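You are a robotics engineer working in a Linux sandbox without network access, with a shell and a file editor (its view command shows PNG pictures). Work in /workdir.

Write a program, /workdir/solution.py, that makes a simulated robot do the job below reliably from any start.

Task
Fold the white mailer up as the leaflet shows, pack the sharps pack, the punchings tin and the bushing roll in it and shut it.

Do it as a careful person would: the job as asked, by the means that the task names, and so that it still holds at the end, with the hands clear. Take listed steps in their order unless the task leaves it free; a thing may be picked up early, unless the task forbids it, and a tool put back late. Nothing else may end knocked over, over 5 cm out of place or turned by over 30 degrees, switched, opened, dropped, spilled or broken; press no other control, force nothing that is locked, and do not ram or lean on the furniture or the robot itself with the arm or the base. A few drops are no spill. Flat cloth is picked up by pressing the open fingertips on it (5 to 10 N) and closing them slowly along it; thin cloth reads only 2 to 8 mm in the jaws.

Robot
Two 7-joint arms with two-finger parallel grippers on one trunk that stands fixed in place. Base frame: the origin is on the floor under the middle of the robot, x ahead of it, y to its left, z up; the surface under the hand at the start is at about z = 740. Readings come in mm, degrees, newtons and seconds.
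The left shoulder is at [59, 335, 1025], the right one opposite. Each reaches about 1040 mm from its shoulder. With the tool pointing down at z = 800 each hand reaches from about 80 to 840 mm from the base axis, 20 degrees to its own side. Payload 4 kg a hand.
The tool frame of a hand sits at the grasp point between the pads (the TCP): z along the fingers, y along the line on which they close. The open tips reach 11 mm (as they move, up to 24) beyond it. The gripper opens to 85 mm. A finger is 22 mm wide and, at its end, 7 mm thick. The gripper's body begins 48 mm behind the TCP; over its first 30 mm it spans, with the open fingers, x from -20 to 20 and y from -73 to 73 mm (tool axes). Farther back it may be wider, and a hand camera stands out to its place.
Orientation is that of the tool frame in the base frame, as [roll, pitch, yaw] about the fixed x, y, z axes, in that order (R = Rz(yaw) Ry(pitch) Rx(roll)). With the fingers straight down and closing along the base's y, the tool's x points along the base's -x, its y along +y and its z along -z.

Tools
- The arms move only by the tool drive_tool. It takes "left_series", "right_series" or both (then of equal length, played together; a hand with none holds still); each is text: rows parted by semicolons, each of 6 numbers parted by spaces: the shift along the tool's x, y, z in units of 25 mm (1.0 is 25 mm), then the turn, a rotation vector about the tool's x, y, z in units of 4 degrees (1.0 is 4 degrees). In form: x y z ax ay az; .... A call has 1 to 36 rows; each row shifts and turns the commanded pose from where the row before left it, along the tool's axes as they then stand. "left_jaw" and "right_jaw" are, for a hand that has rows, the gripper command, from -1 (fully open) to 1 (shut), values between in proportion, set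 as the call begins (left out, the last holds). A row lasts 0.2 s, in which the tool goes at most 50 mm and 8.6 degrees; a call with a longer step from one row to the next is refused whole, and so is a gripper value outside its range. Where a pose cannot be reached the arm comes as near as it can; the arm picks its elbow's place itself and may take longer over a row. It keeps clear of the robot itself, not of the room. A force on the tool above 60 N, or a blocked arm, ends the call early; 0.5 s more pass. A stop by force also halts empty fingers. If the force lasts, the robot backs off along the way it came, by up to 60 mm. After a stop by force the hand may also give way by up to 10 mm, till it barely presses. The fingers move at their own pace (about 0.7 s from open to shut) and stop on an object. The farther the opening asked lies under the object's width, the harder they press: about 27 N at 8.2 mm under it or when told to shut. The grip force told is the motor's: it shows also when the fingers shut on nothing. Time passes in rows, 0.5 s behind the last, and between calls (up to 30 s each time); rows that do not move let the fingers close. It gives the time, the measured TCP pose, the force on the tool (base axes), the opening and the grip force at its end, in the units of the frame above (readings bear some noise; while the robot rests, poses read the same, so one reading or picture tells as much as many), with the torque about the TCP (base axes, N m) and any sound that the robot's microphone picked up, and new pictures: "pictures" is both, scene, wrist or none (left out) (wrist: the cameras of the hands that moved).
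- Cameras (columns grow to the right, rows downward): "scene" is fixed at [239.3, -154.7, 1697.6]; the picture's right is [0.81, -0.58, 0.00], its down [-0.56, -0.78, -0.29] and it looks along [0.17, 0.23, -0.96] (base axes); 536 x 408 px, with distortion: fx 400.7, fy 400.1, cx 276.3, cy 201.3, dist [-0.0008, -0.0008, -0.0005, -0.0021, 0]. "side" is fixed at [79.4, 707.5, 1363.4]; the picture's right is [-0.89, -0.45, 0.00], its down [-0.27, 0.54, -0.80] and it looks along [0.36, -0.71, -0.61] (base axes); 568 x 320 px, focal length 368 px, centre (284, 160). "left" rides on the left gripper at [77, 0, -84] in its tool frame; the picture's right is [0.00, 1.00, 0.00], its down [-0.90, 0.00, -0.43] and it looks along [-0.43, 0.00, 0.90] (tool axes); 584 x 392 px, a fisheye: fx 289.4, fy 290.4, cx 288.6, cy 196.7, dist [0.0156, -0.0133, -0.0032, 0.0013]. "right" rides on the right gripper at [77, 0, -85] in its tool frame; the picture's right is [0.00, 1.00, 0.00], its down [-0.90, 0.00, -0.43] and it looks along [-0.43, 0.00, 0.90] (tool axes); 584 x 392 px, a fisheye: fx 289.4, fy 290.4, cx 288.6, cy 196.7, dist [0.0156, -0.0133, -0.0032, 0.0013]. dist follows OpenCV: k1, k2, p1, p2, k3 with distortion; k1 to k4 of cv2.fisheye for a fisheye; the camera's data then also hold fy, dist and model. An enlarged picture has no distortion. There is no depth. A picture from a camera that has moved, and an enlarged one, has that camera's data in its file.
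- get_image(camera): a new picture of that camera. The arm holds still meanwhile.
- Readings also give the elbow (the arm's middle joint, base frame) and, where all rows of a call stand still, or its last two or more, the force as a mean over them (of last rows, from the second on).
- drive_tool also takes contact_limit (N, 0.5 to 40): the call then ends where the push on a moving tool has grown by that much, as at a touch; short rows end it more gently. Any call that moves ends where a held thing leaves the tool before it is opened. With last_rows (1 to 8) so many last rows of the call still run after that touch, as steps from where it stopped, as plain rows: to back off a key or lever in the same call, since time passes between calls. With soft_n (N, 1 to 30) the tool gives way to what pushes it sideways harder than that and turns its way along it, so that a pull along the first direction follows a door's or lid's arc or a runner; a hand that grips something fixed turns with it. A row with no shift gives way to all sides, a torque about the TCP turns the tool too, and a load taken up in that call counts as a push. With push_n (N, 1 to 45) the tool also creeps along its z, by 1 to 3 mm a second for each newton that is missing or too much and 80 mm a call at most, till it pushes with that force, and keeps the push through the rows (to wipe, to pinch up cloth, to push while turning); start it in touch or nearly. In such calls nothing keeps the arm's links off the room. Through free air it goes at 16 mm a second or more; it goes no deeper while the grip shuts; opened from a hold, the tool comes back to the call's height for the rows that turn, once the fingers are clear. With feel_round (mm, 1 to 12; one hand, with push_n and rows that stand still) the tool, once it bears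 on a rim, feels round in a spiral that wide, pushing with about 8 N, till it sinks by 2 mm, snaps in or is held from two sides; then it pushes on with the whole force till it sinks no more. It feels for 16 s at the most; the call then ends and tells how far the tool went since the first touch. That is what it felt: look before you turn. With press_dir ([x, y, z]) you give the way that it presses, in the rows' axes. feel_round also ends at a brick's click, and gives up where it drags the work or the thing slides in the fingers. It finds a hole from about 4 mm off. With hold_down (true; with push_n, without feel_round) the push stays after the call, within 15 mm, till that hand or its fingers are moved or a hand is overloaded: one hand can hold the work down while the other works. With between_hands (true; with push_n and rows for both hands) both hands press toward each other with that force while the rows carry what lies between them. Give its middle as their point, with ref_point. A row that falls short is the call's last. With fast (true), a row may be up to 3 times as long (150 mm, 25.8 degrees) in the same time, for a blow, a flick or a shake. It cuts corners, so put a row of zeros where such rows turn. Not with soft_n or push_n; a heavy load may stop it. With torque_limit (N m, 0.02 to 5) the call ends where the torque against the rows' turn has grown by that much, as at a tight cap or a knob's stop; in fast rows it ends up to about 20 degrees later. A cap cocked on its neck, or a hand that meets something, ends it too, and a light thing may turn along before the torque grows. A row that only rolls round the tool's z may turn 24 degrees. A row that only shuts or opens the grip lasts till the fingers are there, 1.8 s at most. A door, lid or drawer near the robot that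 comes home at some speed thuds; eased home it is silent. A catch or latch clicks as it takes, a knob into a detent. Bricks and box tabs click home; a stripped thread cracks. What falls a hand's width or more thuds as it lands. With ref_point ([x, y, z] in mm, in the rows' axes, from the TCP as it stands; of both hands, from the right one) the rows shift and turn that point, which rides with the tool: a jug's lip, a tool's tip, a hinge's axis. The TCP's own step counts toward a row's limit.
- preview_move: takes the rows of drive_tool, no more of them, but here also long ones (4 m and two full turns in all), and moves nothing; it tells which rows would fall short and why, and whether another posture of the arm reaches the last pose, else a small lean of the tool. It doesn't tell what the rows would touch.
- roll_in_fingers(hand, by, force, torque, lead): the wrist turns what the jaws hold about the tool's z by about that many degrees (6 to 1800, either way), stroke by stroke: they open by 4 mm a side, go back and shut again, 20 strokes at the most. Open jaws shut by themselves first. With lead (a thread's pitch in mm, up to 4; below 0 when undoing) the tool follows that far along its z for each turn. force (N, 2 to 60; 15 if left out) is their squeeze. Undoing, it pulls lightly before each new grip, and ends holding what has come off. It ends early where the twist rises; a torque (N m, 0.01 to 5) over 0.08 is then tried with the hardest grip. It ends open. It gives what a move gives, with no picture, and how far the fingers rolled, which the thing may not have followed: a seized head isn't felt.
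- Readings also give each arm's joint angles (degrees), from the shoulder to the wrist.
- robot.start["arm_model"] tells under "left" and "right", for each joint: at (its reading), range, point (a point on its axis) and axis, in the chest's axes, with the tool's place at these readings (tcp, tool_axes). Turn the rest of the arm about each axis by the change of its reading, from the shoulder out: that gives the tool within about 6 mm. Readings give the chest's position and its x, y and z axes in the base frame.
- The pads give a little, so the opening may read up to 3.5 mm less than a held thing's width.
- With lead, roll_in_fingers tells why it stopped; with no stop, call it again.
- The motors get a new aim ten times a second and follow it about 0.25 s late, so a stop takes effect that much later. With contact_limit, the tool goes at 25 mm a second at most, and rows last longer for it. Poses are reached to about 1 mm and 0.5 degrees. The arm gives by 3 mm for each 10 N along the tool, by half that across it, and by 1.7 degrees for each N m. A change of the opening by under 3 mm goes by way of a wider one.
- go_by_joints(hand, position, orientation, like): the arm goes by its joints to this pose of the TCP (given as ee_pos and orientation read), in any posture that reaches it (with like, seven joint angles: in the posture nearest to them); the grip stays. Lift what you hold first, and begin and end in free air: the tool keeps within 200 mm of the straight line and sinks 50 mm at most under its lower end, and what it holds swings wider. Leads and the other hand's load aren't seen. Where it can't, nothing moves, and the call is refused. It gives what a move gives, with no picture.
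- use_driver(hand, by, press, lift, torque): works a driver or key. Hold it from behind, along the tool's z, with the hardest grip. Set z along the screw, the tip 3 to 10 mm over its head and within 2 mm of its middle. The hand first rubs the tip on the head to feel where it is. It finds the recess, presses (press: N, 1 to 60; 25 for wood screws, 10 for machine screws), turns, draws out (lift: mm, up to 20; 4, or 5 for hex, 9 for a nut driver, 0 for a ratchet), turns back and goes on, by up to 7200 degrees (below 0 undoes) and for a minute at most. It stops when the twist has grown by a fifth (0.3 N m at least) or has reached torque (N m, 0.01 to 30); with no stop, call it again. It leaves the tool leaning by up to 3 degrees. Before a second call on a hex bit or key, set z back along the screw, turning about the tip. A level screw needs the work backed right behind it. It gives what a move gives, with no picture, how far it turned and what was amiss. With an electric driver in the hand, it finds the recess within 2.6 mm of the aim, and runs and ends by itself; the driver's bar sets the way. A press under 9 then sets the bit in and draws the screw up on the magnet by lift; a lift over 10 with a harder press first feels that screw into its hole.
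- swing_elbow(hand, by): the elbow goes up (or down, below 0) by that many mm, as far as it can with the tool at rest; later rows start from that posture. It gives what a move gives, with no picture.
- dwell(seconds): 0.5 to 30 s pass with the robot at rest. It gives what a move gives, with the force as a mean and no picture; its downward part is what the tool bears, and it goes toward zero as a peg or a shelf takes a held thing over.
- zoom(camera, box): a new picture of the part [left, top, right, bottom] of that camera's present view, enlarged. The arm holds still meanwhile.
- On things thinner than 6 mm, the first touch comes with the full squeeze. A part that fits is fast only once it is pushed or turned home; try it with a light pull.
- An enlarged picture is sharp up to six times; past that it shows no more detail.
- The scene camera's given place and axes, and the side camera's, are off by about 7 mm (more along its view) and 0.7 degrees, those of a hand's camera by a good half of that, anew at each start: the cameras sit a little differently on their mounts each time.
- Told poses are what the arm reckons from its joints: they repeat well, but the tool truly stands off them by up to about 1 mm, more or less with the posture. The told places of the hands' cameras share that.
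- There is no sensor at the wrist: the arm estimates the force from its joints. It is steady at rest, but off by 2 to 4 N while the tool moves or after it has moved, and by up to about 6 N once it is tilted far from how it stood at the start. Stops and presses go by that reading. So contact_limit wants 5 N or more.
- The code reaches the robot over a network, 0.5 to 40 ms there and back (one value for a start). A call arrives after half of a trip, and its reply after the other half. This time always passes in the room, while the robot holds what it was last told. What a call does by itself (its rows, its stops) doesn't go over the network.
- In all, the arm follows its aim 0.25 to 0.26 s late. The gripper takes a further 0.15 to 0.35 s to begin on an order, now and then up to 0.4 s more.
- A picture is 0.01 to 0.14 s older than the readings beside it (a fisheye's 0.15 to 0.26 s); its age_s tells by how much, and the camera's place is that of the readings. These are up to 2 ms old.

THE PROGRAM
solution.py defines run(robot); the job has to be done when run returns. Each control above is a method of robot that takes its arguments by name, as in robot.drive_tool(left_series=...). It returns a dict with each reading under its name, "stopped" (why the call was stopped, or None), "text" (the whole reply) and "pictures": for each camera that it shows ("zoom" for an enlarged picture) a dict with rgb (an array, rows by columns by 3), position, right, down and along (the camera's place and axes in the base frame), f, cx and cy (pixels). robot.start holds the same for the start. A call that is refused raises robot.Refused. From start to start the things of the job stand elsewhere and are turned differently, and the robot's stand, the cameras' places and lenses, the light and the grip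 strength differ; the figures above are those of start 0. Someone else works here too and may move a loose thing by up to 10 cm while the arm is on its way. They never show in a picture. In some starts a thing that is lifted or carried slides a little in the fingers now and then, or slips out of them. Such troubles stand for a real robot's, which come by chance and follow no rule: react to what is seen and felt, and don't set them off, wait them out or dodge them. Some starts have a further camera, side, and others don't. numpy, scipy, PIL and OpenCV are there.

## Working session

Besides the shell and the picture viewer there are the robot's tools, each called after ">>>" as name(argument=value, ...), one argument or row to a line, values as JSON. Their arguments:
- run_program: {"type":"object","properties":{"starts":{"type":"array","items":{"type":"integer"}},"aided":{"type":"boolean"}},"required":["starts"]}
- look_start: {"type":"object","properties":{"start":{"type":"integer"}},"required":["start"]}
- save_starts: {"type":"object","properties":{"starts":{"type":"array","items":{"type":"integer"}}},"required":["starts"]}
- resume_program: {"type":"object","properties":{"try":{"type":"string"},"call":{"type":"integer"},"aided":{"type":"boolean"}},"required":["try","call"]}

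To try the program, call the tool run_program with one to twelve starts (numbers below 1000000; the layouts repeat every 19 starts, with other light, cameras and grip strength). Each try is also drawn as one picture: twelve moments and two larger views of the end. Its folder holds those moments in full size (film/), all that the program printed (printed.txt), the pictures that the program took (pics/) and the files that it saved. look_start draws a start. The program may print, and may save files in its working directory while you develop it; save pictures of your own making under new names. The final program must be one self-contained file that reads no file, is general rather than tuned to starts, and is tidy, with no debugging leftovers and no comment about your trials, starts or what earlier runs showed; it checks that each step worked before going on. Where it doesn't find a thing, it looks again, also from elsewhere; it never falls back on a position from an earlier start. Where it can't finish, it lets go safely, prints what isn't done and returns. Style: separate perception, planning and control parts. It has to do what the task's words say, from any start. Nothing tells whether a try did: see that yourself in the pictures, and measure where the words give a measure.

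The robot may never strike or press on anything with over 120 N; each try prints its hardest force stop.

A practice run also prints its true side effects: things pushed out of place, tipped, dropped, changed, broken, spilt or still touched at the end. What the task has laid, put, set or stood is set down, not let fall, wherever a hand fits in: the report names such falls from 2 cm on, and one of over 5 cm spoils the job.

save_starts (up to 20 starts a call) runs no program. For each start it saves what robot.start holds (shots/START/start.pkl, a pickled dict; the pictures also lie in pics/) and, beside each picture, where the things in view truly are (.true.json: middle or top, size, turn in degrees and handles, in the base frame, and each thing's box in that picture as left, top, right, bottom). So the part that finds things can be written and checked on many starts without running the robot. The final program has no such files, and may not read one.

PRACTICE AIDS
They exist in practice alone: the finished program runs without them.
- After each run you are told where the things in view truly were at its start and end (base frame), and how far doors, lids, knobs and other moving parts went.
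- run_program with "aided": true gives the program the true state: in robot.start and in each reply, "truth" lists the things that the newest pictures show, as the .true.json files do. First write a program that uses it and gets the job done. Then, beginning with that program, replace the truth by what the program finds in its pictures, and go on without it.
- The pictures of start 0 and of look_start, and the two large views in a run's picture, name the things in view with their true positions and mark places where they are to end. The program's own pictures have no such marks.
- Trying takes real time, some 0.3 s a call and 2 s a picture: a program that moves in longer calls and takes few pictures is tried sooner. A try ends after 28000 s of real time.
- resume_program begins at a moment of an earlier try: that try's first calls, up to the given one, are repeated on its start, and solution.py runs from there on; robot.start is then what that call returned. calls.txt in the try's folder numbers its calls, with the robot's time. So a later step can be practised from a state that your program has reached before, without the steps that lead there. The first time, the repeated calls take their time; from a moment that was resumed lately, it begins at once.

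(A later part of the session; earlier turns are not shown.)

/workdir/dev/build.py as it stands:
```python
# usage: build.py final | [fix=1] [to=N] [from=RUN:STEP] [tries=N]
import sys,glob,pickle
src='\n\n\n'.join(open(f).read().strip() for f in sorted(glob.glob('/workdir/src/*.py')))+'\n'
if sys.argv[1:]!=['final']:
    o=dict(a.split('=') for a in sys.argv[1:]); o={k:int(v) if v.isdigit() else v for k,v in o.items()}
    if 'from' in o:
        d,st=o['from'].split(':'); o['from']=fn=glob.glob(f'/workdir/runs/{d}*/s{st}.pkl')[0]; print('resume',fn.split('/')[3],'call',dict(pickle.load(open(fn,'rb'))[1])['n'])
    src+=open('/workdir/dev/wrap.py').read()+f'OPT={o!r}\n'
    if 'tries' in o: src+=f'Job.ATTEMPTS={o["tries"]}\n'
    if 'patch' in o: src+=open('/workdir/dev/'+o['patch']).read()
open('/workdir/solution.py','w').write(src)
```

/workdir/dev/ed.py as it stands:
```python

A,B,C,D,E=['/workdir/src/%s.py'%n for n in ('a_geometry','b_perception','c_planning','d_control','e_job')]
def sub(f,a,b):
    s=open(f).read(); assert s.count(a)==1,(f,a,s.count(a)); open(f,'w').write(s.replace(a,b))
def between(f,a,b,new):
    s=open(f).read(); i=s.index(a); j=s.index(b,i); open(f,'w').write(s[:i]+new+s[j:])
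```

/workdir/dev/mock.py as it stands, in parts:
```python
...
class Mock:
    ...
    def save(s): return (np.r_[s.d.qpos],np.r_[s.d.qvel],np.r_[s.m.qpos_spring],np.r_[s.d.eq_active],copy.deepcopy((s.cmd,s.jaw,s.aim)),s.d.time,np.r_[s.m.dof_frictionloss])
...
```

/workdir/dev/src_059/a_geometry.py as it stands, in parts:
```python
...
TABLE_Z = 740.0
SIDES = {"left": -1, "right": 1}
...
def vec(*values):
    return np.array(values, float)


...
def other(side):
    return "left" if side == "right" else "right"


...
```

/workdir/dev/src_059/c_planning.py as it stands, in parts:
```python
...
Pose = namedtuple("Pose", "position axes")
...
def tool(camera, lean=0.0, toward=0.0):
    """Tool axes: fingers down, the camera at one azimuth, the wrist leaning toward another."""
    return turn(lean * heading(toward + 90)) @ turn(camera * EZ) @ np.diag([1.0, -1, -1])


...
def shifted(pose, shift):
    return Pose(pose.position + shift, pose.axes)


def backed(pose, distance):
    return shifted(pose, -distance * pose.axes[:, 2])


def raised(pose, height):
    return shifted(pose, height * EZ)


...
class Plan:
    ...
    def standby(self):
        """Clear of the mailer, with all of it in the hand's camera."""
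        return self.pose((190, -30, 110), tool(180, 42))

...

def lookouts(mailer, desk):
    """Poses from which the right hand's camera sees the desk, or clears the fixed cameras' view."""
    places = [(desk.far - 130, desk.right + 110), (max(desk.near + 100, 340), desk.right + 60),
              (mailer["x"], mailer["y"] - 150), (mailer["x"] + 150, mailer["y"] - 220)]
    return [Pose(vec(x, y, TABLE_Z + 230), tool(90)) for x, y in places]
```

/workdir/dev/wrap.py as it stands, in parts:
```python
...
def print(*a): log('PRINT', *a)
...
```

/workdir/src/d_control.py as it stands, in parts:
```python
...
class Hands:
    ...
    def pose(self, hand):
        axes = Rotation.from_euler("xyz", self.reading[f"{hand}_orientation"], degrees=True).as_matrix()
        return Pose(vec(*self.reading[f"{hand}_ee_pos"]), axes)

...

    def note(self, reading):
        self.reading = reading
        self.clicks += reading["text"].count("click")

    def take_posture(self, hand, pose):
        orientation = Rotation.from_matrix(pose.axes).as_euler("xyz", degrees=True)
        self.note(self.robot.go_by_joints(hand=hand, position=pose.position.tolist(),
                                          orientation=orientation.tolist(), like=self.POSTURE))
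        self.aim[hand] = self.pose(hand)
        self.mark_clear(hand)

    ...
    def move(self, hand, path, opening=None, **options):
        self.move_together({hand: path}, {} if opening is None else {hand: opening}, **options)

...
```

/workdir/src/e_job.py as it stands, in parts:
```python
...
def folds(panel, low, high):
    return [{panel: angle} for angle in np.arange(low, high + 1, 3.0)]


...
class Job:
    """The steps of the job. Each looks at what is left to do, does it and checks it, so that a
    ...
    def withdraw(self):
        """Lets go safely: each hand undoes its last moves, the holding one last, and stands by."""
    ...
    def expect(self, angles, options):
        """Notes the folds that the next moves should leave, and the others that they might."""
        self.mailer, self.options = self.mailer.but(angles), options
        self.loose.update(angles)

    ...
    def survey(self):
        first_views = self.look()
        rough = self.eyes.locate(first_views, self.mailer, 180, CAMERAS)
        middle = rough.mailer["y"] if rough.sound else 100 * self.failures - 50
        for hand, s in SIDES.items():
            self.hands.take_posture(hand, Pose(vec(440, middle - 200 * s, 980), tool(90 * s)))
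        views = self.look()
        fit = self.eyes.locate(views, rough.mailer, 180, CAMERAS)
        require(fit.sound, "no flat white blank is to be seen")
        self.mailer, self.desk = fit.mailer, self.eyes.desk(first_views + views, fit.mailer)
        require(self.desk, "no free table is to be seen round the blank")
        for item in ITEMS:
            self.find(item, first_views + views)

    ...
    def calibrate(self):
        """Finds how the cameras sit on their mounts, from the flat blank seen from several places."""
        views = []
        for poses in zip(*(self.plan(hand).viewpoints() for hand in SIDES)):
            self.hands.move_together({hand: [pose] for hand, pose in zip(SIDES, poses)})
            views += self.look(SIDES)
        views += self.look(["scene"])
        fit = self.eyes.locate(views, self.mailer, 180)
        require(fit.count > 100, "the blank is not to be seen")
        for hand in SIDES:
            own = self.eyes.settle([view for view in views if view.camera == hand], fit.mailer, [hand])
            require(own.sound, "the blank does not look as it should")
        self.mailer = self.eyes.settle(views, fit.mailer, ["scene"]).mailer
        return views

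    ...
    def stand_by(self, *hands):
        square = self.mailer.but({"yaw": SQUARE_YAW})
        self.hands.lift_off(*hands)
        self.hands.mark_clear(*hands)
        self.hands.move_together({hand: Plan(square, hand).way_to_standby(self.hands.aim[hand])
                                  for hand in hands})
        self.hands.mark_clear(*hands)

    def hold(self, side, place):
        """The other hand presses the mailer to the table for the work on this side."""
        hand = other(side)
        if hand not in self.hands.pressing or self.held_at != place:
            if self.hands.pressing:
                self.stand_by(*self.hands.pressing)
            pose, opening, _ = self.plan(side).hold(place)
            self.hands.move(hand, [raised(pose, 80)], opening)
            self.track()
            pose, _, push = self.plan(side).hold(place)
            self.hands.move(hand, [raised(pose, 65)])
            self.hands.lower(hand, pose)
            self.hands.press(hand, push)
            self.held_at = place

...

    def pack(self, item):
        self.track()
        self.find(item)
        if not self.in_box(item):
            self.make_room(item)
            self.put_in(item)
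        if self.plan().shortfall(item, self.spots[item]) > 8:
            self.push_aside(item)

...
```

```bash
cd /workdir && python - <<'EOF'
import glob
from PIL import Image
rows=[]
for r in ('059_start202','060_start202'):
    fs=sorted(glob.glob(f'runs/{r}/pics/*_scene.png'),key=lambda f:int(f.split('/')[-1].split('_')[0]))[1:5]; print(fs)
    rows.append([Image.open(f).resize((400,304)) for f in fs])
im=Image.new('RGB',(1600,608))
for i,r in enumerate(rows):
    for j,x in enumerate(r): im.paste(x,(400*j,304*i))
im.save('/tmp/cmp202.png')
EOF
for r in 059 060; do awk '{d=$2-p; p=$2; if ($1<=50) printf "%s:%.1f:%s ",$1,d,substr($4,1,3)}' runs/${r}_start202/calls.txt; echo; echo; done; awk '$1<=46' runs/060_start202/joints.txt | tr -s ' '
```

```text
['runs/059_start202/pics/002_scene.png', 'runs/059_start202/pics/010_scene.png', 'runs/059_start202/pics/044_scene.png', 'runs/059_start202/pics/138_scene.png']
['runs/060_start202/pics/002_scene.png', 'runs/060_start202/pics/010_scene.png', 'runs/060_start202/pics/044_scene.png', 'runs/060_start202/pics/135_scene.png']
1:1.1:dwe 2:0.0:get 3:0.0:get 4:0.0:get 5:5.3:go_ 6:6.0:go_ 7:1.1:dwe 8:0.0:get 9:0.0:get 10:0.0:get 11:5.0:dri 12:1.0:dwe 13:0.0:get 14:0.0:get 15:1.1:dri 16:0.9:dri 17:3.9:dri 18:0.9:dri 19:1.1:dri 20:2.7:dri 21:1.0:dwe 22:0.0:get 23:0.0:get 24:2.7:dri 25:1.0:dwe 26:0.0:get 27:0.0:get 28:2.7:dri 29:1.1:dwe 30:0.0:get 31:0.0:get 32:2.7:dri 33:1.0:dwe 34:0.0:get 35:0.0:get 36:1.1:dwe 37:0.0:get 38:7.0:dri 39:3.5:dri 40:3.1:dri 41:1.0:dwe 42:0.0:get 43:0.0:get 44:0.9:dri 45:3.1:dri 46:1.1:dri 47:0.9:dri 48:0.7:dri 49:0.7:dri 50:3.1:dri 

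1:1.1:dwe 2:0.0:get 3:0.0:get 4:0.0:get 5:5.7:go_ 6:6.0:go_ 7:1.0:dwe 8:0.0:get 9:0.1:get 10:0.0:get 11:5.9:dri 12:1.0:dwe 13:0.0:get 14:0.0:get 15:1.2:dri 16:0.9:dri 17:4.7:dri 18:0.9:dri 19:0.9:dri 20:2.7:dri 21:1.0:dwe 22:0.0:get 23:0.1:get 24:2.7:dri 25:1.0:dwe 26:0.0:get 27:0.0:get 28:2.9:dri 29:1.0:dwe 30:0.0:get 31:0.0:get 32:2.7:dri 33:1.0:dwe 34:0.0:get 35:0.1:get 36:1.0:dwe 37:0.0:get 38:7.8:dri 39:4.2:dri 40:3.1:dri 41:1.0:dwe 42:0.0:get 43:0.0:get 44:0.9:dri 45:3.1:dri 46:1.1:dri 47:0.7:dri 48:0.7:dri 49:3.1:dri 50:1.0:dwe 

1 l [ -1 32 -39 74 20 81 143] [ 279 339 1384] r [-16 16 -49 89 12 81 146] [ 164 -368 1431]
5 l [-28 18 -38 102 12 64 76] [ 167 395 1427] r [-16 16 -49 89 12 81 146] [ 164 -368 1431]
6 l [-28 18 -38 102 12 64 76] [ 167 395 1426] r [ 7 28 -40 89 19 70 40] [ 257 -313 1397]
7 l [-28 18 -38 102 12 64 76] [ 167 395 1426] r [ 7 28 -40 89 19 70 40] [ 256 -313 1397]
11 l* [-23 22 -37 131 24 33 76] [ 201 396 1416] r* [ 18 33 -30 108 23 44 10] [ 279 -263 1378]
12 l [-23 22 -37 131 24 33 76] [ 201 396 1416] r [ 18 33 -30 108 23 44 10] [ 279 -263 1378]
15 l* [ -9 32 -21 136 39 18 62] [ 277 371 1383] r* [ 23 41 -24 112 29 33 5] [ 314 -229 1345]
16 l* [ -7 34 -18 137 41 15 60] [ 289 363 1377] r* [ 24 42 -23 112 29 32 5] [ 318 -224 1340]
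17 l* [ 8 32 -11 139 32 11 42] [ 280 306 1383] r* [ 17 48 -29 99 33 42 26] [ 361 -247 1307]
18 l* [ 7 31 -10 141 32 10 42] [ 277 309 1385] r* [ 16 48 -29 98 33 42 28] [ 362 -252 1307]
19 l* [ -6 21 -26 137 23 25 50] [ 210 352 1418] r* [ 13 43 -33 96 29 49 31] [ 337 -271 1336]
20 l* [ -4 14 -16 131 -10 34 1] [ 159 343 1433] r* [ 27 24 -19 116 1 34 -41] [ 212 -258 1410]
21 l [ -4 14 -16 131 -10 34 1] [ 160 343 1433] r [ 27 24 -19 116 1 34 -40] [ 212 -258 1410]
24 l* [-14 44 -33 84 15 57 71] [ 339 406 1331] r* [ 6 52 -40 70 25 62 47] [ 386 -302 1289]
25 l [-14 44 -33 84 15 56 70] [ 338 406 1331] r [ 6 52 -40 71 25 62 46] [ 386 -302 1290]
28 l* [-25 48 -55 90 33 59 137] [ 338 470 1308] r* [ -1 55 -58 77 41 64 115] [ 402 -344 1270]
29 l [-25 48 -55 90 33 59 136] [ 338 470 1308] r [ -1 55 -58 77 41 64 115] [ 402 -344 1270]
32 l* [-70 46 -56 124 -4 42 112] [ 155 615 1320] r* [-41 49 -65 133 8 12 71] [ 291 -540 1307]
33 l [-70 46 -56 124 -4 42 112] [ 156 615 1320] r [-40 49 -65 133 9 12 71] [ 292 -540 1307]
36 l [-70 46 -56 124 -4 42 112] [ 156 615 1320] r [-40 49 -65 133 9 12 71] [ 291 -539 1307]
38 l* [-70 46 -56 124 -4 42 112] [ 153 615 1321] r* [-41 48 -65 133 9 12 71] [ 289 -541 1308]
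39 l [-70 46 -56 124 -4 42 112] [ 153 614 1321] r* [-41 48 -65 133 9 12 71] [ 289 -541 1308]
40 l* [ 10 42 -13 94 -16 66 -12] [ 336 287 1339] r [-41 48 -65 133 9 12 71] [ 289 -541 1308]
41 l [ 10 42 -13 94 -16 66 -12] [ 336 288 1340] r [-41 48 -65 133 9 12 71] [ 289 -541 1308]
44 l* [ 10 43 -13 95 -16 64 -12] [ 343 286 1333] r [-41 48 -65 133 9 12 71] [ 289 -541 1308]
45 l* [ 10 50 -13 96 -16 56 -9] [ 378 278 1296] r [-41 48 -65 133 9 12 71] [ 289 -541 1308]
46 l* [ 10 51 -13 96 -16 55 -8] [ 382 279 1291] r [-41 48 -65 133 9 12 71] [ 289 -541 1308]
```

View /tmp/cmp202.png

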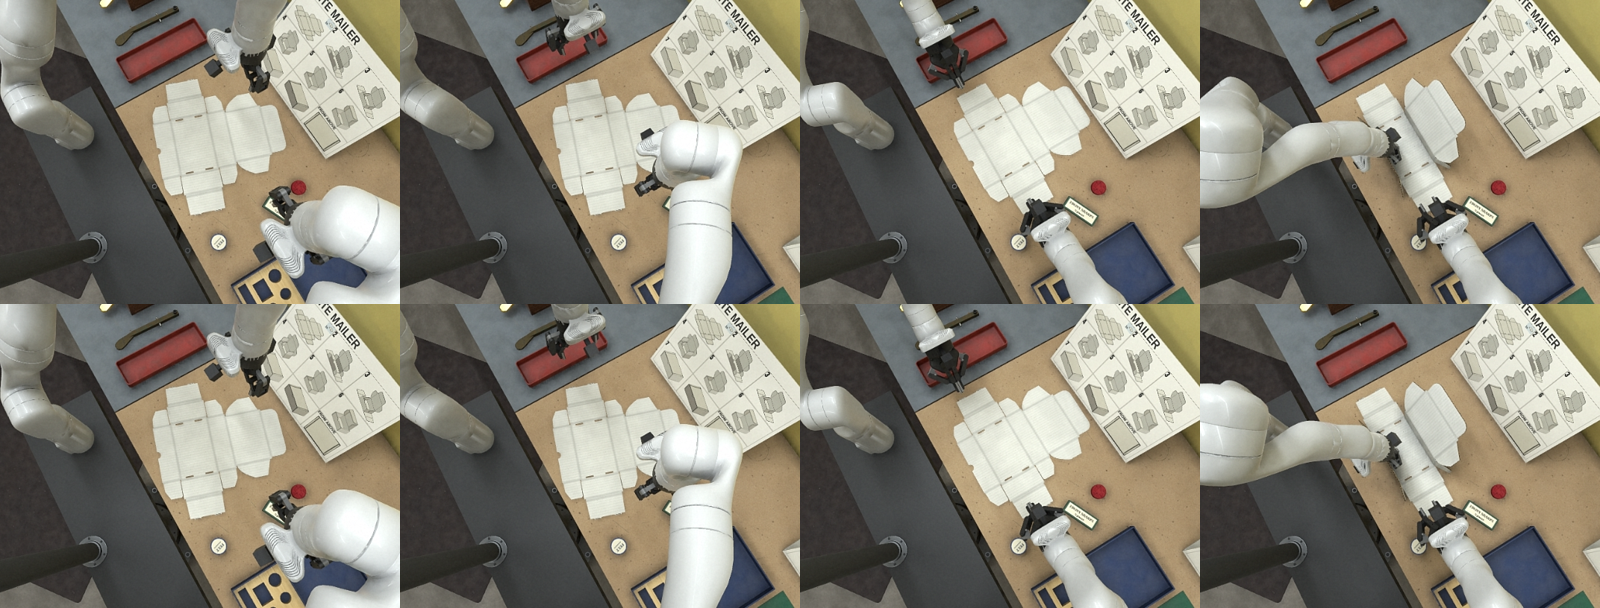

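```bash
cd /workdir && for r in 059 060; do awk '{d=$2-p; p=$2; if ($1>=108 && $1<=250 && $4!="get_image" && (d>1.4 || $4=="dwell")) printf "%s:%.1f%s ",$1,d,($4=="dwell"?"D":"")}' runs/${r}_start202/calls.txt; echo; echo; done; awk '$1>=108 && $1<=250' runs/060_start202/joints.txt | grep 'l\*' | tr -s ' ' | sed 's/ r.*//' | awk 'NR<32 || NR%3==0 || $1>222'; cat dev/dry.py; sed -n 1,60p src/a_geometry.py
```

```text
108:1.9 111:2.6 112:1.0D 115:2.9 116:5.2 117:2.2 118:1.0D 121:1.6 122:3.1 126:1.0D 128:2.8 129:3.5 130:2.2 131:4.5D 132:1.5 133:2.9 134:1.9 135:1.0D 138:1.7D 140:2.7 141:3.3 143:4.5D 144:1.4 145:2.7 146:1.9 147:1.0D 150:1.8 151:3.1 152:1.7 153:1.0D 157:3.9 162:1.0D 164:3.3 165:3.3 167:4.5D 169:2.8 170:2.7 171:1.0D 174:1.7D 176:2.8 177:3.5 179:4.5D 181:2.7 182:1.9 183:1.0D 186:3.7 187:1.0D 189:2.3 190:4.7 191:5.3 192:1.0D 196:2.5 197:3.3 198:1.4 199:1.5 200:3.9 203:2.1 211:2.0 223:1.8 225:1.5 230:3.9 231:1.0D 234:2.0 235:3.1 236:2.2 237:1.0D 240:1.5 241:3.1 244:2.9 245:1.0D 247:2.3 248:4.7 249:5.3 250:1.0D 

109:2.7 110:1.0D 113:3.4 114:5.0 115:1.5 116:1.0D 120:3.1 124:1.0D 126:2.8 127:3.5 129:4.5D 131:2.7 132:2.1 133:1.0D 136:1.9D 138:3.5 139:3.3 140:2.0 141:4.5D 143:2.8 144:1.9 145:1.0D 148:2.2 149:3.1 150:2.2 151:1.0D 154:1.6 155:3.1 160:1.0D 162:3.3 163:3.3 164:2.1 165:4.5D 167:2.8 168:1.9 169:1.0D 172:2.0D 174:2.8 175:3.6 177:4.5D 179:2.8 180:2.7 181:1.0D 184:4.6 185:1.0D 187:1.8 188:4.7 189:4.6 190:1.0D 194:2.3 195:3.3 196:1.5 197:1.5 198:3.9 206:1.8 217:1.9 220:1.7 227:3.9 228:1.0D 231:2.4 232:2.5 233:1.5 234:1.0D 237:1.7 238:3.1 242:2.9 243:1.0D 245:1.6 246:4.7 247:4.6 248:1.0D 

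113 l* [ 56 34 10 134 76 7 52] [ 196 140 1375]
114 l* [-60 38 -39 124 -21 45 131] [ 180 556 1359]
115 l* [-18 32 -36 126 -29 23 104] [ 264 405 1385]
119 l* [-19 35 -37 127 -29 20 105] [ 281 411 1373]
120 l* [-18 47 -38 129 -27 7 108] [ 348 433 1314]
121 l* [-19 48 -38 129 -26 6 109] [ 353 438 1307]
122 l* [-19 49 -39 130 -26 5 109] [ 353 439 1306]
123 l* [-19 49 -39 130 -26 5 109] [ 353 439 1306]
148 l* [-18 47 -38 129 -26 7 108] [ 348 433 1314]
149 l* [-59 37 -37 125 -23 45 133] [ 183 549 1362]
162 l* [-71 75 -36 130 -16 33 150] [ 187 714 1140]
163 l* [-62 79 -44 129 -21 23 145] [ 250 696 1107]
164 l* [-62 79 -44 129 -21 23 145] [ 250 696 1108]
166 l* [-62 79 -44 129 -21 23 145] [ 249 697 1107]
167 l* [-71 64 -41 120 -18 50 142] [ 175 688 1214]
168 l* [-63 39 -42 125 -19 44 128] [ 173 565 1355]
174 l* [-51 75 -42 99 -23 48 134] [ 310 650 1136]
175 l* [-51 76 -45 112 -25 34 138] [ 309 653 1128]
176 l* [-52 76 -45 112 -25 34 138] [ 308 654 1129]
178 l* [-52 76 -45 112 -25 34 139] [ 308 654 1128]
179 l* [-61 66 -42 106 -21 55 135] [ 237 668 1202]
180 l* [-62 39 -42 125 -19 44 128] [ 175 564 1355]
184 l* [-17 29 -37 123 30 37 134] [ 252 397 1393]
187 l* [ 0 31 -19 142 49 13 115] [ 275 335 1387]
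188 l* [ -6 27 -34 136 37 26 120] [ 249 355 1400]
189 l* [-19 30 -38 123 30 37 134] [ 252 403 1392]
194 l* [-78 83 -73 117 45 50 165] [ 138 739 1084]
195 l* [-70 75 -82 124 43 44 149] [ 186 714 1142]
196 l* [-68 67 -74 125 52 44 145] [ 197 691 1193]
197 l* [-68 67 -74 125 52 44 145] [ 195 692 1193]
198 l* [-40 53 -66 129 56 28 118] [ 307 551 1284]
200 l* [-31 47 -62 127 55 32 111] [ 319 493 1314]
203 l* [-21 44 -58 125 55 37 105] [ 328 442 1329]
208 l* [-14 44 -56 123 55 42 102] [ 337 409 1332]
211 l* [-12 44 -54 122 55 43 101] [ 341 398 1331]
214 l* [-12 44 -53 123 57 42 100] [ 344 396 1328]
217 l* [-13 44 -53 123 56 42 101] [ 339 402 1332]
220 l* [-13 44 -53 124 56 42 101] [ 337 402 1333]
223 l* [-17 40 -59 121 49 47 107] [ 314 415 1349]
224 l* [-16 41 -58 121 50 46 106] [ 318 412 1347]
225 l* [-16 41 -58 122 50 46 105] [ 318 411 1347]
226 l* [-17 40 -59 121 49 47 107] [ 314 415 1349]
227 l* [-74 51 -63 124 6 42 102] [ 139 642 1296]
233 l* [-29 38 -53 127 0 19 75] [ 276 461 1361]
237 l* [-28 40 -51 127 2 17 75] [ 291 461 1351]
238 l* [-22 49 -42 129 6 6 76] [ 349 454 1305]
239 l* [-22 50 -42 129 7 5 77] [ 354 454 1299]
240 l* [-22 50 -42 130 7 4 77] [ 354 456 1298]
241 l* [-22 50 -42 130 7 4 77] [ 354 456 1299]
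exec(open('/workdir/dev/off.py').read())
def require(c,m): pass
for s in map(int,sys.argv[1:]):
    st=pickle.load(open(f'shots/{s}/start.pkl','rb'))
    class R:
        start=st; Refused=KeyboardInterrupt; z=dict(st); t=0; far=0; near=999; n=0
        def get_image(s,camera): R.n+=1; return st
        def dwell(s,seconds): R.t+=seconds; return dict(s.z)
        def go_by_joints(s,hand,position,orientation,like): s.z[hand+'_ee_pos']=position; s.z[hand+'_orientation']=orientation; return dict(s.z)
        def drive_tool(s,**k):
            for h,sg in SIDES.items():
                if h+'_series' not in k: continue
                p=vec(*s.z[h+'_ee_pos']); A=Rotation.from_euler('xyz',s.z[h+'_orientation'],degrees=True).as_matrix()
                rows=[np.array(r.split(),float) for r in k[h+'_series'].split(';')]; assert len(rows)<=36
                for r in rows:
                    assert norm(r[:3])<=2 and norm(r[3:])<=2.15; p=p+A@r[:3]*25; A=A@turn(r[3:]*4)
                    d=norm(p-310*A[:,2]-vec(59,-335*sg,1025)); R.far=max(R.far,d); R.near=min(R.near,d)
                s.z[h+'_ee_pos']=p; s.z[h+'_orientation']=Rotation.from_matrix(A).as_euler('xyz',degrees=True)
                if h+'_jaw' in k: s.z[h+'_width']=(1-k[h+'_jaw'])*42.5
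            R.t+=0.5+0.2*len(rows); return dict(s.z)
    def press(s,h,push): s.pressing[h]=Press(s.aim[h],0,push)
    Hands.bear=lambda *a:0
    Hands.press=press; j=Job(R())
    cnt={}
    def fn(v,i,xy,within=25):
        if within<50: return Spot(xy,j.spots[i].yaw)
        cnt[i]=cnt.get(i,0)+1; p=BERTHS[i].xy.copy()
        if cnt[i]>2: p=p+PUSHES[i][0]*(PUSHES[i][1]-PUSHES[i][0]@p)
        return Spot(j.mailer.to_base([*p,0])[:2],90)
    for i,(w,f) in enumerate(j.steps()):
        R.far=0;R.near=999; f(); "pack" in w and print({i.name:j.plan().local(p) for i,p in j.spots.items()})
        if R.far>700 or R.near<300: print(s,w,round(R.near),round(R.far))
        j.eyes.follow=lambda v,m,l,o=():Fit(m,1,99); j.eyes.settle=j.eyes.locate=lambda v,m,*a,**k:Fit(m,1,99); j.eyes.find_near=fn; j.eyes.find_on_desk=lambda v,i,d:j.spots[i]
    print(s,'t',R.t,'pics',R.n)
"""Folds the white mailer as its leaflet shows, packs the three things in it and shuts it.

Parts: geometry (the mailer's cut), perception (pictures to poses), planning (poses to paths),
control (paths to robot calls) and the job, which takes the leaflet's steps and checks each.
Units are mm, degrees and newtons. The mailer's frame has its origin on the table under the
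middle of the floor panel, X to the right, Y toward the lid and Z up.
"""
import re
from collections import namedtuple
from functools import partial
from itertools import groupby

import cv2
import numpy as np
from scipy import ndimage
from scipy.spatial.transform import Rotation

# ---------------------------------------------------------------------------------------------
# Geometry
# ---------------------------------------------------------------------------------------------

TABLE_Z = 740.0
SIDES = {"left": -1, "right": 1}
EX, EY, EZ = np.eye(3)
WRIST = 310.0                      # behind the TCP

HALF_CARD = 1.4                    # half the card's thickness; creases lie in its middle plane
FLOOR_X, FLOOR_Y = 93.2, 59.0      # half sizes of the floor
WALL, WALL_TOP, INNER_WALL = 58.0, 6.9, 54.3
EAR, WING, LID, TUCK = 54.0, 47.8, 114.7, 51.1
EAR_X, WING_X = 90.0, 82.2         # their creases

Panel = namedtuple("Panel", "parent hinge axis outline")
Item = namedtuple("Item", "name colour length width height")
Spot = namedtuple("Spot", "xy yaw")

PACK = Item("sharps pack", "green", 104.0, 38.0, 17.0)
TIN = Item("punchings tin", "blue", 48.0, 48.0, 18.0)
ROLL = Item("bushing roll", "red", 44.0, 44.0, 16.0)
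ITEMS = (PACK, TIN, ROLL)


def vec(*values):
    return np.array(values, float)


def cos(angle):
    return np.cos(np.radians(angle))


def sin(angle):
    return np.sin(np.radians(angle))


def acos(value):
    return np.degrees(np.arccos(np.clip(value, -1, 1)))


def ramp(values, zero, one):
    return np.clip((values - zero) / (one - zero), 0, 1)
```

```bash
cd /workdir && cat > /tmp/e2.py <<'EOF'
exec(open('/workdir/dev/ed.py').read())
sub(C,'''def lookouts(mailer, desk):''','''def overhead(hand, middle):
    """High over the desk, on the hand's own side of this y, with the camera turned toward it."""
    return Pose(vec(440, middle - 200 * SIDES[hand], TABLE_Z + 240), tool(90 * SIDES[hand]))


def lookouts(mailer, desk):''')
sub(D,'''    def note(self, reading):''','''    def twisted(self, hand):
        """Whether the elbow has swung inward or the wrist has flipped over."""
        joints = self.reading[f"{hand}_joint angles"]
        return joints[2] > 0 or abs(joints[4]) > 80

    def note(self, reading):''')
sub(E,'''        for hand, s in SIDES.items():
            self.hands.take_posture(hand, Pose(vec(440, middle - 200 * s, 980), tool(90 * s)))
''','''        for hand in SIDES:
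            self.hands.take_posture(hand, overhead(hand, middle))
''')
sub(E,'''    def hold(self, side, place):''','''    def untwist(self):
        """An arm that has lost its posture regains it high over the box, or it would block the other."""
        for hand in filter(self.hands.twisted, SIDES):
            self.hands.move(hand, [raised(self.hands.aim[hand], 170)])
            self.hands.take_posture(hand, raised(overhead(hand, self.mailer["y"]), 60))
            self.stand_by(hand)

    def hold(self, side, place):''')
sub(E,'''        if hand not in self.hands.pressing or self.held_at != place:
            if self.hands.pressing:
                self.stand_by(*self.hands.pressing)
''','''        if hand not in self.hands.pressing or self.held_at != place or self.hands.twisted(side):
            self.stand_by(*self.hands.pressing)
            self.untwist()
''')
sub(E,'''    def pack(self, item):
''','''    def pack(self, item):
        self.untwist()
''')
EOF
python /tmp/e2.py && python dev/build.py final && python dev/dry.py 9 | tail -1 && cat > dev/p_twist.py <<'EOF'
_att=Job.attempt
def _attempt(job,what,step):
    if not hasattr(job,'patched'):
        job.patched=1; h=job.hands; old=h.pose('left'); h.reading=ROB._r.start; d=h.pose('left').position-old.position
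        h.aim={'left':shifted(h.aim['left'],d),'right':h.pose('right')}; h.opening['right']=0
        h.trail['left']=[(o,shifted(p,d)) for o,p in h.trail['left']]
        job.expect({'right lid wing': 60}, folds('right lid wing', 0, 90))
        plan=job.plan('right'); g=partial(plan.wing_grip,tilt=plan.lid_tilt+4)
        h.trail['right']=[(60,plan.standby()),(60,backed(g(0),130)),(60,backed(g(0),90)),(60,g(0))]+[(0,g(a)) for a in range(0,105,8)]
        job.withdraw()
    return _att(job,what,step)
Job.attempt=_attempt
EOF
python dev/build.py from=060_start202:9 patch=p_twist.py save=0
```

```text
9 t 583.1999999999991 pics 150
resume 060_start202 call 294
```

>>> resume_program(
  try="059_start202",
  call=301,
  aided=true,
)

```text
start 202: the program ran to its end; ended at 870 s after 288 calls; force stops 0; side effects: none; picture: runs/062_start202/film.png
truly, at the start (base frame, mm): white mailer middle [359.0, 120.0, 741.0], turned -109.0 degrees; sharps pack middle [478.0, -191.0, 748.0], turned -65.0 degrees; white mailer inside top [363.0, 119.0, 743.0], turned -109.0 degrees; punchings tin middle [273.0, -175.0, 749.0], turned -165.0 degrees; bushing roll middle [564.0, -161.0, 748.0], turned -14.0 degrees; white mailer left lid wing middle [559.0, 161.0, 741.0], turned to 0.0 degrees (shut 90.0, open 0.0); white mailer left back ear middle [478.0, 202.0, 741.0], turned to 0.0 degrees (shut 90.0, open 0.0); white mailer lid middle [524.0, 64.0, 741.0], turned to -0.0 degrees (shut 90.0, open 0.0); white mailer back wall middle [443.0, 92.0, 741.0], turned to -0.0 degrees (shut 90.0, open 0.0); white mailer tuck flap middle [603.0, 37.0, 741.0], turned to -0.0 degrees (shut 90.0, open 0.0); white mailer left outer wall middle [398.0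, 236.0, 741.0], turned to -0.0 degrees (shut 90.0, open 0.0); leaflet middle [777.0, 83.0, 873.0], turned -88.0 degrees; white mailer left wall top middle [409.0, 267.0, 741.0], turned to 0.0 degrees (shut 90.0, open 0.0); white mailer left inner wall middle [419.0, 297.0, 741.0], turned to 0.0 degrees (shut 90.0, open 0.0); white mailer right lid wing middle [492.0, -34.0, 741.0], turned to 0.0 degrees (shut 90.0, open 0.0); white mailer right back ear middle [404.0, -18.0, 741.0], turned to 0.0 degrees (shut 90.0, open 0.0)
truly, at the end (base frame, mm): white mailer middle [380.0, 95.0, 741.0], turned -91.0 degrees; sharps pack middle [414.0, 94.0, 751.0], turned -91.0 degrees; white mailer inside top [384.0, 95.0, 743.0], turned -91.0 degrees; punchings tin middle [364.0, 141.0, 752.0], turned -168.0 degrees; bushing roll middle [364.0, 73.0, 751.0], turned 1.0 degrees; white mailer right wall top middle [379.0, 5.0, 799.0], turned to 92.6 degrees (shut 90.0, open 0.0); white mailer left wall top middle [381.0, 186.0, 799.0], turned to 91.8 degrees (shut 90.0, open 0.0); white mailer right outer wall middle [379.0, 2.0, 771.0], turned to 89.5 degrees (shut 90.0, open 0.0); white mailer right front ear middle [345.0, 6.0, 770.0], turned to 89.5 degrees (shut 90.0, open 0.0); white mailer left front ear middle [347.0, 186.0, 770.0], turned to 89.5 degrees (shut 90.0, open 0.0); white mailer left outer wall middle [381.0, 189.0, 771.0], turned to 89.5 degrees (shut 90.0, open 0.0); white mailer right inner wall middle [379.0, 9.0, 771.0], turned to 86.7 degrees (shut 90.0, open 0.0); white mailer right lid wing middle [382.0, 14.0, 776.0], turned to 92.1 degrees (shut 90.0, open 0.0); white mailer left inner wall middle [381.0, 182.0, 771.0], turned to 87.5 degrees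 (shut 90.0, open 0.0); white mailer left lid wing middle [384.0, 175.0, 776.0], turned to 96.0 degrees (shut 90.0, open 0.0); scrap tray middle [427.0, 448.0, 754.0], turned -90.0 degrees
truly, parts that move: white mailer left lid wing turns from 90 (shut) to 0 (open) degrees: 0 at the start, 0 to 164.6 on the way, 96 at the end; white mailer left back ear turns from 90 (shut) to 0 (open) degrees: 0 at the start, 0 to 91 on the way, 89.5 at the end; white mailer lid turns from 90 (shut) to 0 (open) degrees: -0 at the start, -34.2 to 93.7 on the way, 93.7 at the end; white mailer back wall turns from 90 (shut) to 0 (open) degrees: -0 at the start, -0 to 88.1 on the way, 88.1 at the end; white mailer tuck flap turns from 90 (shut) to 0 (open) degrees: -0 at the start, -0 to 100.8 on the way, 85.5 at the end; white mailer left outer wall turns from 90 (shut) to 0 (open) degrees: -0 at the start, -0 to 90.4 on the way, 89.5 at the end; white mailer left wall top turns from 90 (shut) to 0 (open) degrees: 0 at the start, 0 to 91.8 on the way, 91.8 at the end; white mailer left inner wall turns from 90 (shut) to 0 (open) degrees: 0 at the start, 0 to 87.7 on the way, 87.5 at the end
```

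```bash
cd /workdir && python dev/build.py final; d=$(ls -d runs/062*); cut -c1-220 $d/log.txt | head -70; head -50 $d/joints.txt | tr -s ' '
```

```text
== 10 fold in the right lid wing
   309 fol 0.72/207 [380.9  97.1 -90.1] e [ 1.9 -0.9 -0.1] F=87(88) B=88(86) lid=-33(-31) LFe=91(90) LBe=91(90) RFe=93(90) RBe=91 Lo=90(90) Lt=88(92) Li=91(88) Ro=90(90) Rt=88(93) Ri=91(86) Rw=19
   317 fol 0.80/145 [381.2  97.3 -90.3] e [ 2.2 -0.7 -0.3] Rt=88(93) Ri=91(86)
   333 fol 0.75/177 [380.8  97.8 -90.3] e [ 1.8 -0.2 -0.3] Rt=88(93) Ri=91(86) Rw=92
   -> True n 333 t539 cpu2
== 11 fold in the left lid wing
   339 fol 0.63/183 [378.5  98.  -90.2] e [-0.5 -0.  -0.2] Rt=88(93) Ri=91(86)
   346 fol 0.75/137 [379.6  96.8 -89.6] e [ 0.6 -1.2  0.4] Rt=88(93) Ri=91(86)
   362 fol 0.75/176 [380.4  95.7 -89.4] e [ 1.4 -2.3  0.6] Rt=88(93) Ri=91(87) Lw=95
   -> True n 362 t588 cpu1
== 12 fold the tuck flap
   373 fol 0.69/298 [379.8  96.9 -89.9] e [ 0.8 -1.1  0.1] tuck=49 Rt=88(93) Ri=91(87)
   -> True n 373 t608 cpu1
== 13 pack the sharps pack
   376 fol 0.69/298 [379.9  96.9 -89.9] e [ 0.9 -1.1  0.1] Rt=88(93) Ri=91(87)
   380 find_on_desk sharps pack (array([ 477.5, -190. ]), 115) score 0.54 e [-0.5  1. ] 0
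   383 find_near sharps pack (array([ 478.5, -192. ]), 114) score 0.82 e [ 0.5 -1. ] 0
   386 find_near sharps pack None score 0.53 e [476.0, -117.0, 748.0] 0
   391 find_on_desk sharps pack (array([ 475. , -117.5]), 115) score 0.69 e [-1.  -0.5] 0
   394 find_near sharps pack (array([ 476. , -117.5]), 114) score 0.81 e [ 0.  -0.5] 0
   397 find_near sharps pack (array([ 476. , -117.5]), 114) score 0.75 e [ 0.  -0.5] 0
   404 fol 0.69/234 [379.3  97.5 -90.2] e [ 0.3 -0.5 -0.2] Rt=88(93) Ri=91(87)
   413 fol 0.74/318 [379.8  96.7 -89.8] e [ 0.8 -1.3  0.2] Rt=88(93) Ri=91(87)
   417 find_near sharps pack (array([381.8,  96.7]), 90) score 0.83 e [-0.2 -1.3] 0
   421 fol 0.77/370 [380.1  97.5 -90.1] e [ 1.1 -0.5 -0.1] tuck=45(48) Rt=88(93)
   431 fol 0.70/222 [381.2  97.5 -90.7] e [ 2.2 -0.5 -0.7] Rt=88(93)
   435 find_near sharps pack (array([382.2,  96.5]), 90) score 0.70 e [ 0.2 -1.5] 0
   440 !! stopped in row 3 (left hand): the held thing left the tool
   446 fol 0.69/296 [379.7  96.3 -89.9] e [ 0.7 -1.7  0.1] Rt=88(93) Ri=91(87)
   450 find_near sharps pack (array([413.7,  95.3]), 90) score 0.82 e [ 0.7 -1.7] 0
   -> True n 450 t701 cpu16
== 14 pack the punchings tin
   453 fol 0.70/299 [379.7  96.3 -89.9] e [ 0.7 -1.7  0.1] Rt=88(93) Ri=91(87)
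   457 find_on_desk punchings tin None score 0.15 e [273.0, -175.0, 749.0] 0
   462 find_on_desk punchings tin (array([ 280., -175.]), 0) score 0.53 e [7. 0.] 0
   465 find_near punchings tin (array([ 274., -176.]), 0) score 0.77 e [ 1. -1.] 0
   468 find_near punchings tin (array([ 274., -175.]), 0) score 0.51 e [1. 0.] 0
   475 fol 0.75/292 [380.7  96.5 -90.2] e [ 1.7 -1.5 -0.2] Rt=88(93) Ri=91(87)
   484 fol 0.67/287 [379.7  96.2 -89.9] e [ 0.7 -1.8  0.1] Rt=88(93) Ri=91(87)
   488 find_near punchings tin (array([362.7, 114.2]), 0) score 0.57 e [-0.3 -1.8] 0
   492 fol 0.77/373 [380.   97.3 -90. ] e [ 1.  -0.7 -0. ] tuck=44(48) Rt=88(93)
   501 fol 0.78/246 [380.1  97.2 -90.4] e [ 1.1 -0.8 -0.4] Rt=88(93)
   505 find_near punchings tin (array([363.1, 113.2]), 0) score 0.48 e [ 0.1 -2.8] 0
   510 !! stopped in row 3 (left hand): the held thing left the tool
   516 fol 0.77/330 [380.   95.9 -90. ] e [ 0.  -1.1 -0. ] Rt=88(93) Ri=91(87)
   520 find_near punchings tin (array([364. , 138.9]), 0) score 0.49 e [ 1.  -3.1] 0
   -> True n 520 t783 cpu3
== 15 pack the bushing roll
   523 fol 0.75/324 [380.   95.9 -90. ] e [-0.  -1.1 -0. ] Rt=88(93) Ri=91(87)
   527 find_on_desk bushing roll (array([ 562.5, -160. ]), 0) score 0.74 e [-1.5  1. ] 0
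   530 find_near bushing roll (array([ 565.5, -162. ]), 0) score 0.87 e [ 1.5 -1. ] 0
   533 find_near bushing roll (array([ 565.5, -162. ]), 0) score 0.79 e [ 1.5 -1. ] 0
   540 fol 0.76/302 [380.8  96.3 -90.3] e [ 0.8 -0.7 -0.3] Rt=88(93) Ri=91(87)
   549 fol 0.74/318 [380.   96.1 -90. ] e [ 0.  -0.9 -0. ] Rt=88(93) Ri=91(87)
   553 find_near bushing roll (array([364. ,  74.1]), 0) score 0.75 e [ 1.  -0.9] 0
   -> True n 553 t814 cpu1
== 16 shut the lid
   557 fol 0.82/742 [380.6  96.3 -90.1] e [ 0.6 -0.7 -0.1] Rt=88(93) Ri=91(87)
   561 fol 0.75/361 [380.1  96.7 -90.1] e [ 0.1 -0.3 -0.1] Rt=88(93)
   570 fol 0.68/213 [380.4  96.6 -90.3] e [ 0.4 -0.4 -0.3] Rt=88(93)
   577 !! stopped in row 3 (left hand): the held thing left the tool
   582 fol 0.71/355 [380.3  94.4 -90.5] e [ 0.3 -0.6  0.5] lid=91 tuck=88 Rt=88(93) Ri=91(87)
   -> True n 582 t870 cpu2
295 l [ 32 45 34 132 93 -54 -14] [ 316 178 1322] r* [ 83 45 48 86 -10 57 -55] [ 104 -31 1318]
296 l [ 32 44 34 132 93 -54 -14] [ 316 179 1322] r* [-19 65 -49 85 -14 56 70] [ 416 -458 1210]
297 l [ 32 44 34 132 93 -54 -14] [ 316 179 1322] r* [-18 65 -49 84 -14 57 70] [ 417 -456 1209]
298 l [ 32 44 34 132 93 -54 -14] [ 316 179 1322] r* [-39 46 -61 133 -12 12 92] [ 287 -522 1323]
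299 l [ 32 44 34 132 93 -54 -14] [ 316 179 1322] r* [-39 46 -61 134 -12 11 92] [ 287 -522 1322]
300 l* [ 32 44 34 132 93 -54 -14] [ 316 179 1322] r [-39 46 -61 134 -12 11 92] [ 287 -522 1322]
301 l* [ -1 37 44 127 126 -76 -5] [ 319 341 1356] r [-39 46 -61 134 -12 11 92] [ 287 -522 1322]
302 l* [ -1 38 44 126 126 -76 -5] [ 319 341 1356] r [-39 46 -61 134 -12 11 92] [ 287 -522 1322]
303 l* [ 10 14 52 113 140 -92 -35] [ 165 320 1432] r [-39 46 -61 134 -12 11 92] [ 287 -522 1322]
304 l [-28 15 -41 94 10 74 75] [ 149 385 1433] r [-39 46 -61 134 -12 11 92] [ 287 -522 1322]
305 l* [-65 41 -47 124 -14 44 124] [ 168 583 1344] r [-39 46 -61 134 -12 11 92] [ 287 -522 1322]
306 l* [-23 33 -42 127 -21 21 96] [ 267 424 1379] r [-38 46 -61 134 -12 11 92] [ 287 -522 1323]
307 l [-23 33 -43 127 -21 21 96] [ 267 425 1379] r [-39 46 -61 134 -12 11 92] [ 287 -522 1322]
310 l* [-22 36 -42 127 -20 18 96] [ 286 426 1367] r [-39 46 -61 134 -12 11 92] [ 287 -522 1322]
311 l* [-19 48 -39 129 -17 6 99] [ 349 437 1311] r [-39 46 -61 134 -12 11 92] [ 287 -522 1322]
312 l* [-19 49 -39 129 -16 5 99] [ 355 440 1305] r [-39 46 -61 134 -12 11 92] [ 287 -522 1322]
313 l* [-20 49 -40 129 -16 4 99] [ 355 443 1303] r [-39 46 -61 134 -12 11 92] [ 287 -522 1322]
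314 l* [-19 49 -40 130 -16 4 99] [ 355 441 1304] r [-39 46 -61 134 -12 11 92] [ 287 -522 1322]
315 l* [-20 49 -40 130 -16 4 99] [ 355 442 1303] r [-39 46 -61 134 -12 11 92] [ 287 -522 1322]
316 l [-20 49 -40 130 -16 4 99] [ 355 442 1303] r [-39 46 -61 134 -12 11 92] [ 287 -522 1322]
318 l [-20 49 -40 130 -16 4 99] [ 355 442 1304] r* [-26 59 -50 83 -14 65 74] [ 379 -494 1246]
319 l [-20 49 -40 130 -16 4 99] [ 355 442 1303] r* [-20 63 -49 89 -15 51 74] [ 407 -463 1222]
320 l [-20 49 -40 130 -16 4 99] [ 355 442 1303] r* [-20 63 -49 89 -15 52 74] [ 407 -463 1222]
321 l [-20 49 -40 130 -16 4 99] [ 355 444 1302] r* [ 18 26 -16 118 -34 12 27] [ 233 -280 1405]
322 l [-20 49 -40 130 -16 4 99] [ 355 444 1302] r* [ 19 26 -15 118 -33 13 26] [ 233 -276 1405]
323 l [-20 49 -40 130 -16 4 99] [ 355 444 1302] r* [ 18 16 -12 118 -30 22 24] [ 174 -298 1429]
324 l [-20 49 -40 130 -16 4 99] [ 355 444 1303] r* [-21 60 -42 91 -22 55 83] [ 395 -465 1241]
325 l [-20 49 -40 130 -16 4 99] [ 355 444 1302] r* [-12 61 -43 88 -25 50 78] [ 417 -411 1233]
326 l [-20 49 -40 130 -16 4 99] [ 355 444 1303] r* [-12 61 -43 88 -25 50 78] [ 417 -411 1232]
327 l [-20 49 -40 130 -16 4 99] [ 355 444 1303] r [-12 61 -43 88 -25 50 78] [ 417 -411 1232]
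328 l [-20 49 -40 130 -16 4 99] [ 355 444 1303] r* [-12 61 -43 88 -24 50 78] [ 418 -411 1232]
329 l [-20 49 -40 130 -16 4 99] [ 355 444 1303] r* [-23 59 -43 93 -22 56 83] [ 386 -478 1246]
330 l [-20 49 -40 130 -16 4 99] [ 355 444 1303] r* [-38 43 -58 133 -24 13 104] [ 281 -511 1334]
331 l [-20 49 -40 130 -16 4 99] [ 355 444 1303] r [-38 43 -58 133 -24 13 104] [ 281 -511 1334]
334 l* [-19 48 -39 129 -16 6 98] [ 349 437 1311] r [-38 43 -58 133 -24 13 104] [ 281 -510 1334]
335 l* [-65 41 -47 124 -15 43 124] [ 169 581 1345] r [-38 44 -58 133 -24 13 104] [ 281 -510 1334]
336 l [-65 41 -47 124 -15 43 124] [ 170 581 1345] r* [ 19 36 -26 113 -29 17 78] [ 293 -257 1367]
337 l [-65 41 -47 124 -15 43 124] [ 169 580 1345] r [ 19 36 -26 113 -29 17 78] [ 293 -257 1367]
340 l [-65 41 -47 124 -15 43 124] [ 169 580 1345] r* [ 18 38 -27 114 -29 14 79] [ 305 -255 1359]
341 l [-65 41 -47 124 -15 43 124] [ 169 580 1345] r* [ 16 48 -31 115 -27 4 82] [ 362 -250 1306]
342 l [-65 41 -47 124 -15 43 124] [ 169 580 1345] r* [ 16 49 -31 115 -26 3 82] [ 364 -250 1304]
343 l [-65 41 -47 124 -15 43 124] [ 169 580 1345] r* [ 15 49 -33 116 -26 1 83] [ 368 -255 1302]
344 l [-65 41 -47 124 -15 43 124] [ 169 580 1345] r* [ 15 49 -33 116 -26 1 83] [ 369 -256 1301]
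345 l [-65 41 -47 124 -15 43 124] [ 169 580 1345] r [ 15 49 -33 116 -26 1 83] [ 369 -256 1301]
347 l* [-37 59 -36 72 -16 89 88] [ 343 550 1245] r [ 15 49 -33 116 -26 1 83] [ 369 -256 1301]
348 l* [-34 60 -36 85 -18 73 90] [ 357 536 1240] r [ 15 49 -33 116 -26 1 83] [ 368 -256 1301]
349 l* [-34 59 -36 85 -18 73 90] [ 355 537 1242] r [ 15 49 -33 116 -26 1 83] [ 368 -256 1301]
350 l* [-25 24 -30 124 -34 25 54] [ 208 405 1411] r [ 15 49 -33 116 -26 1 83] [ 368 -256 1301]
351 l* [-25 24 -30 124 -34 24 54] [ 207 404 1412] r [ 15 49 -33 116 -26 1 83] [ 368 -256 1301]
352 l* [-29 15 -28 121 -32 38 53] [ 148 386 1432] r [ 15 49 -33 116 -26 1 83] [ 368 -256 1301]
```

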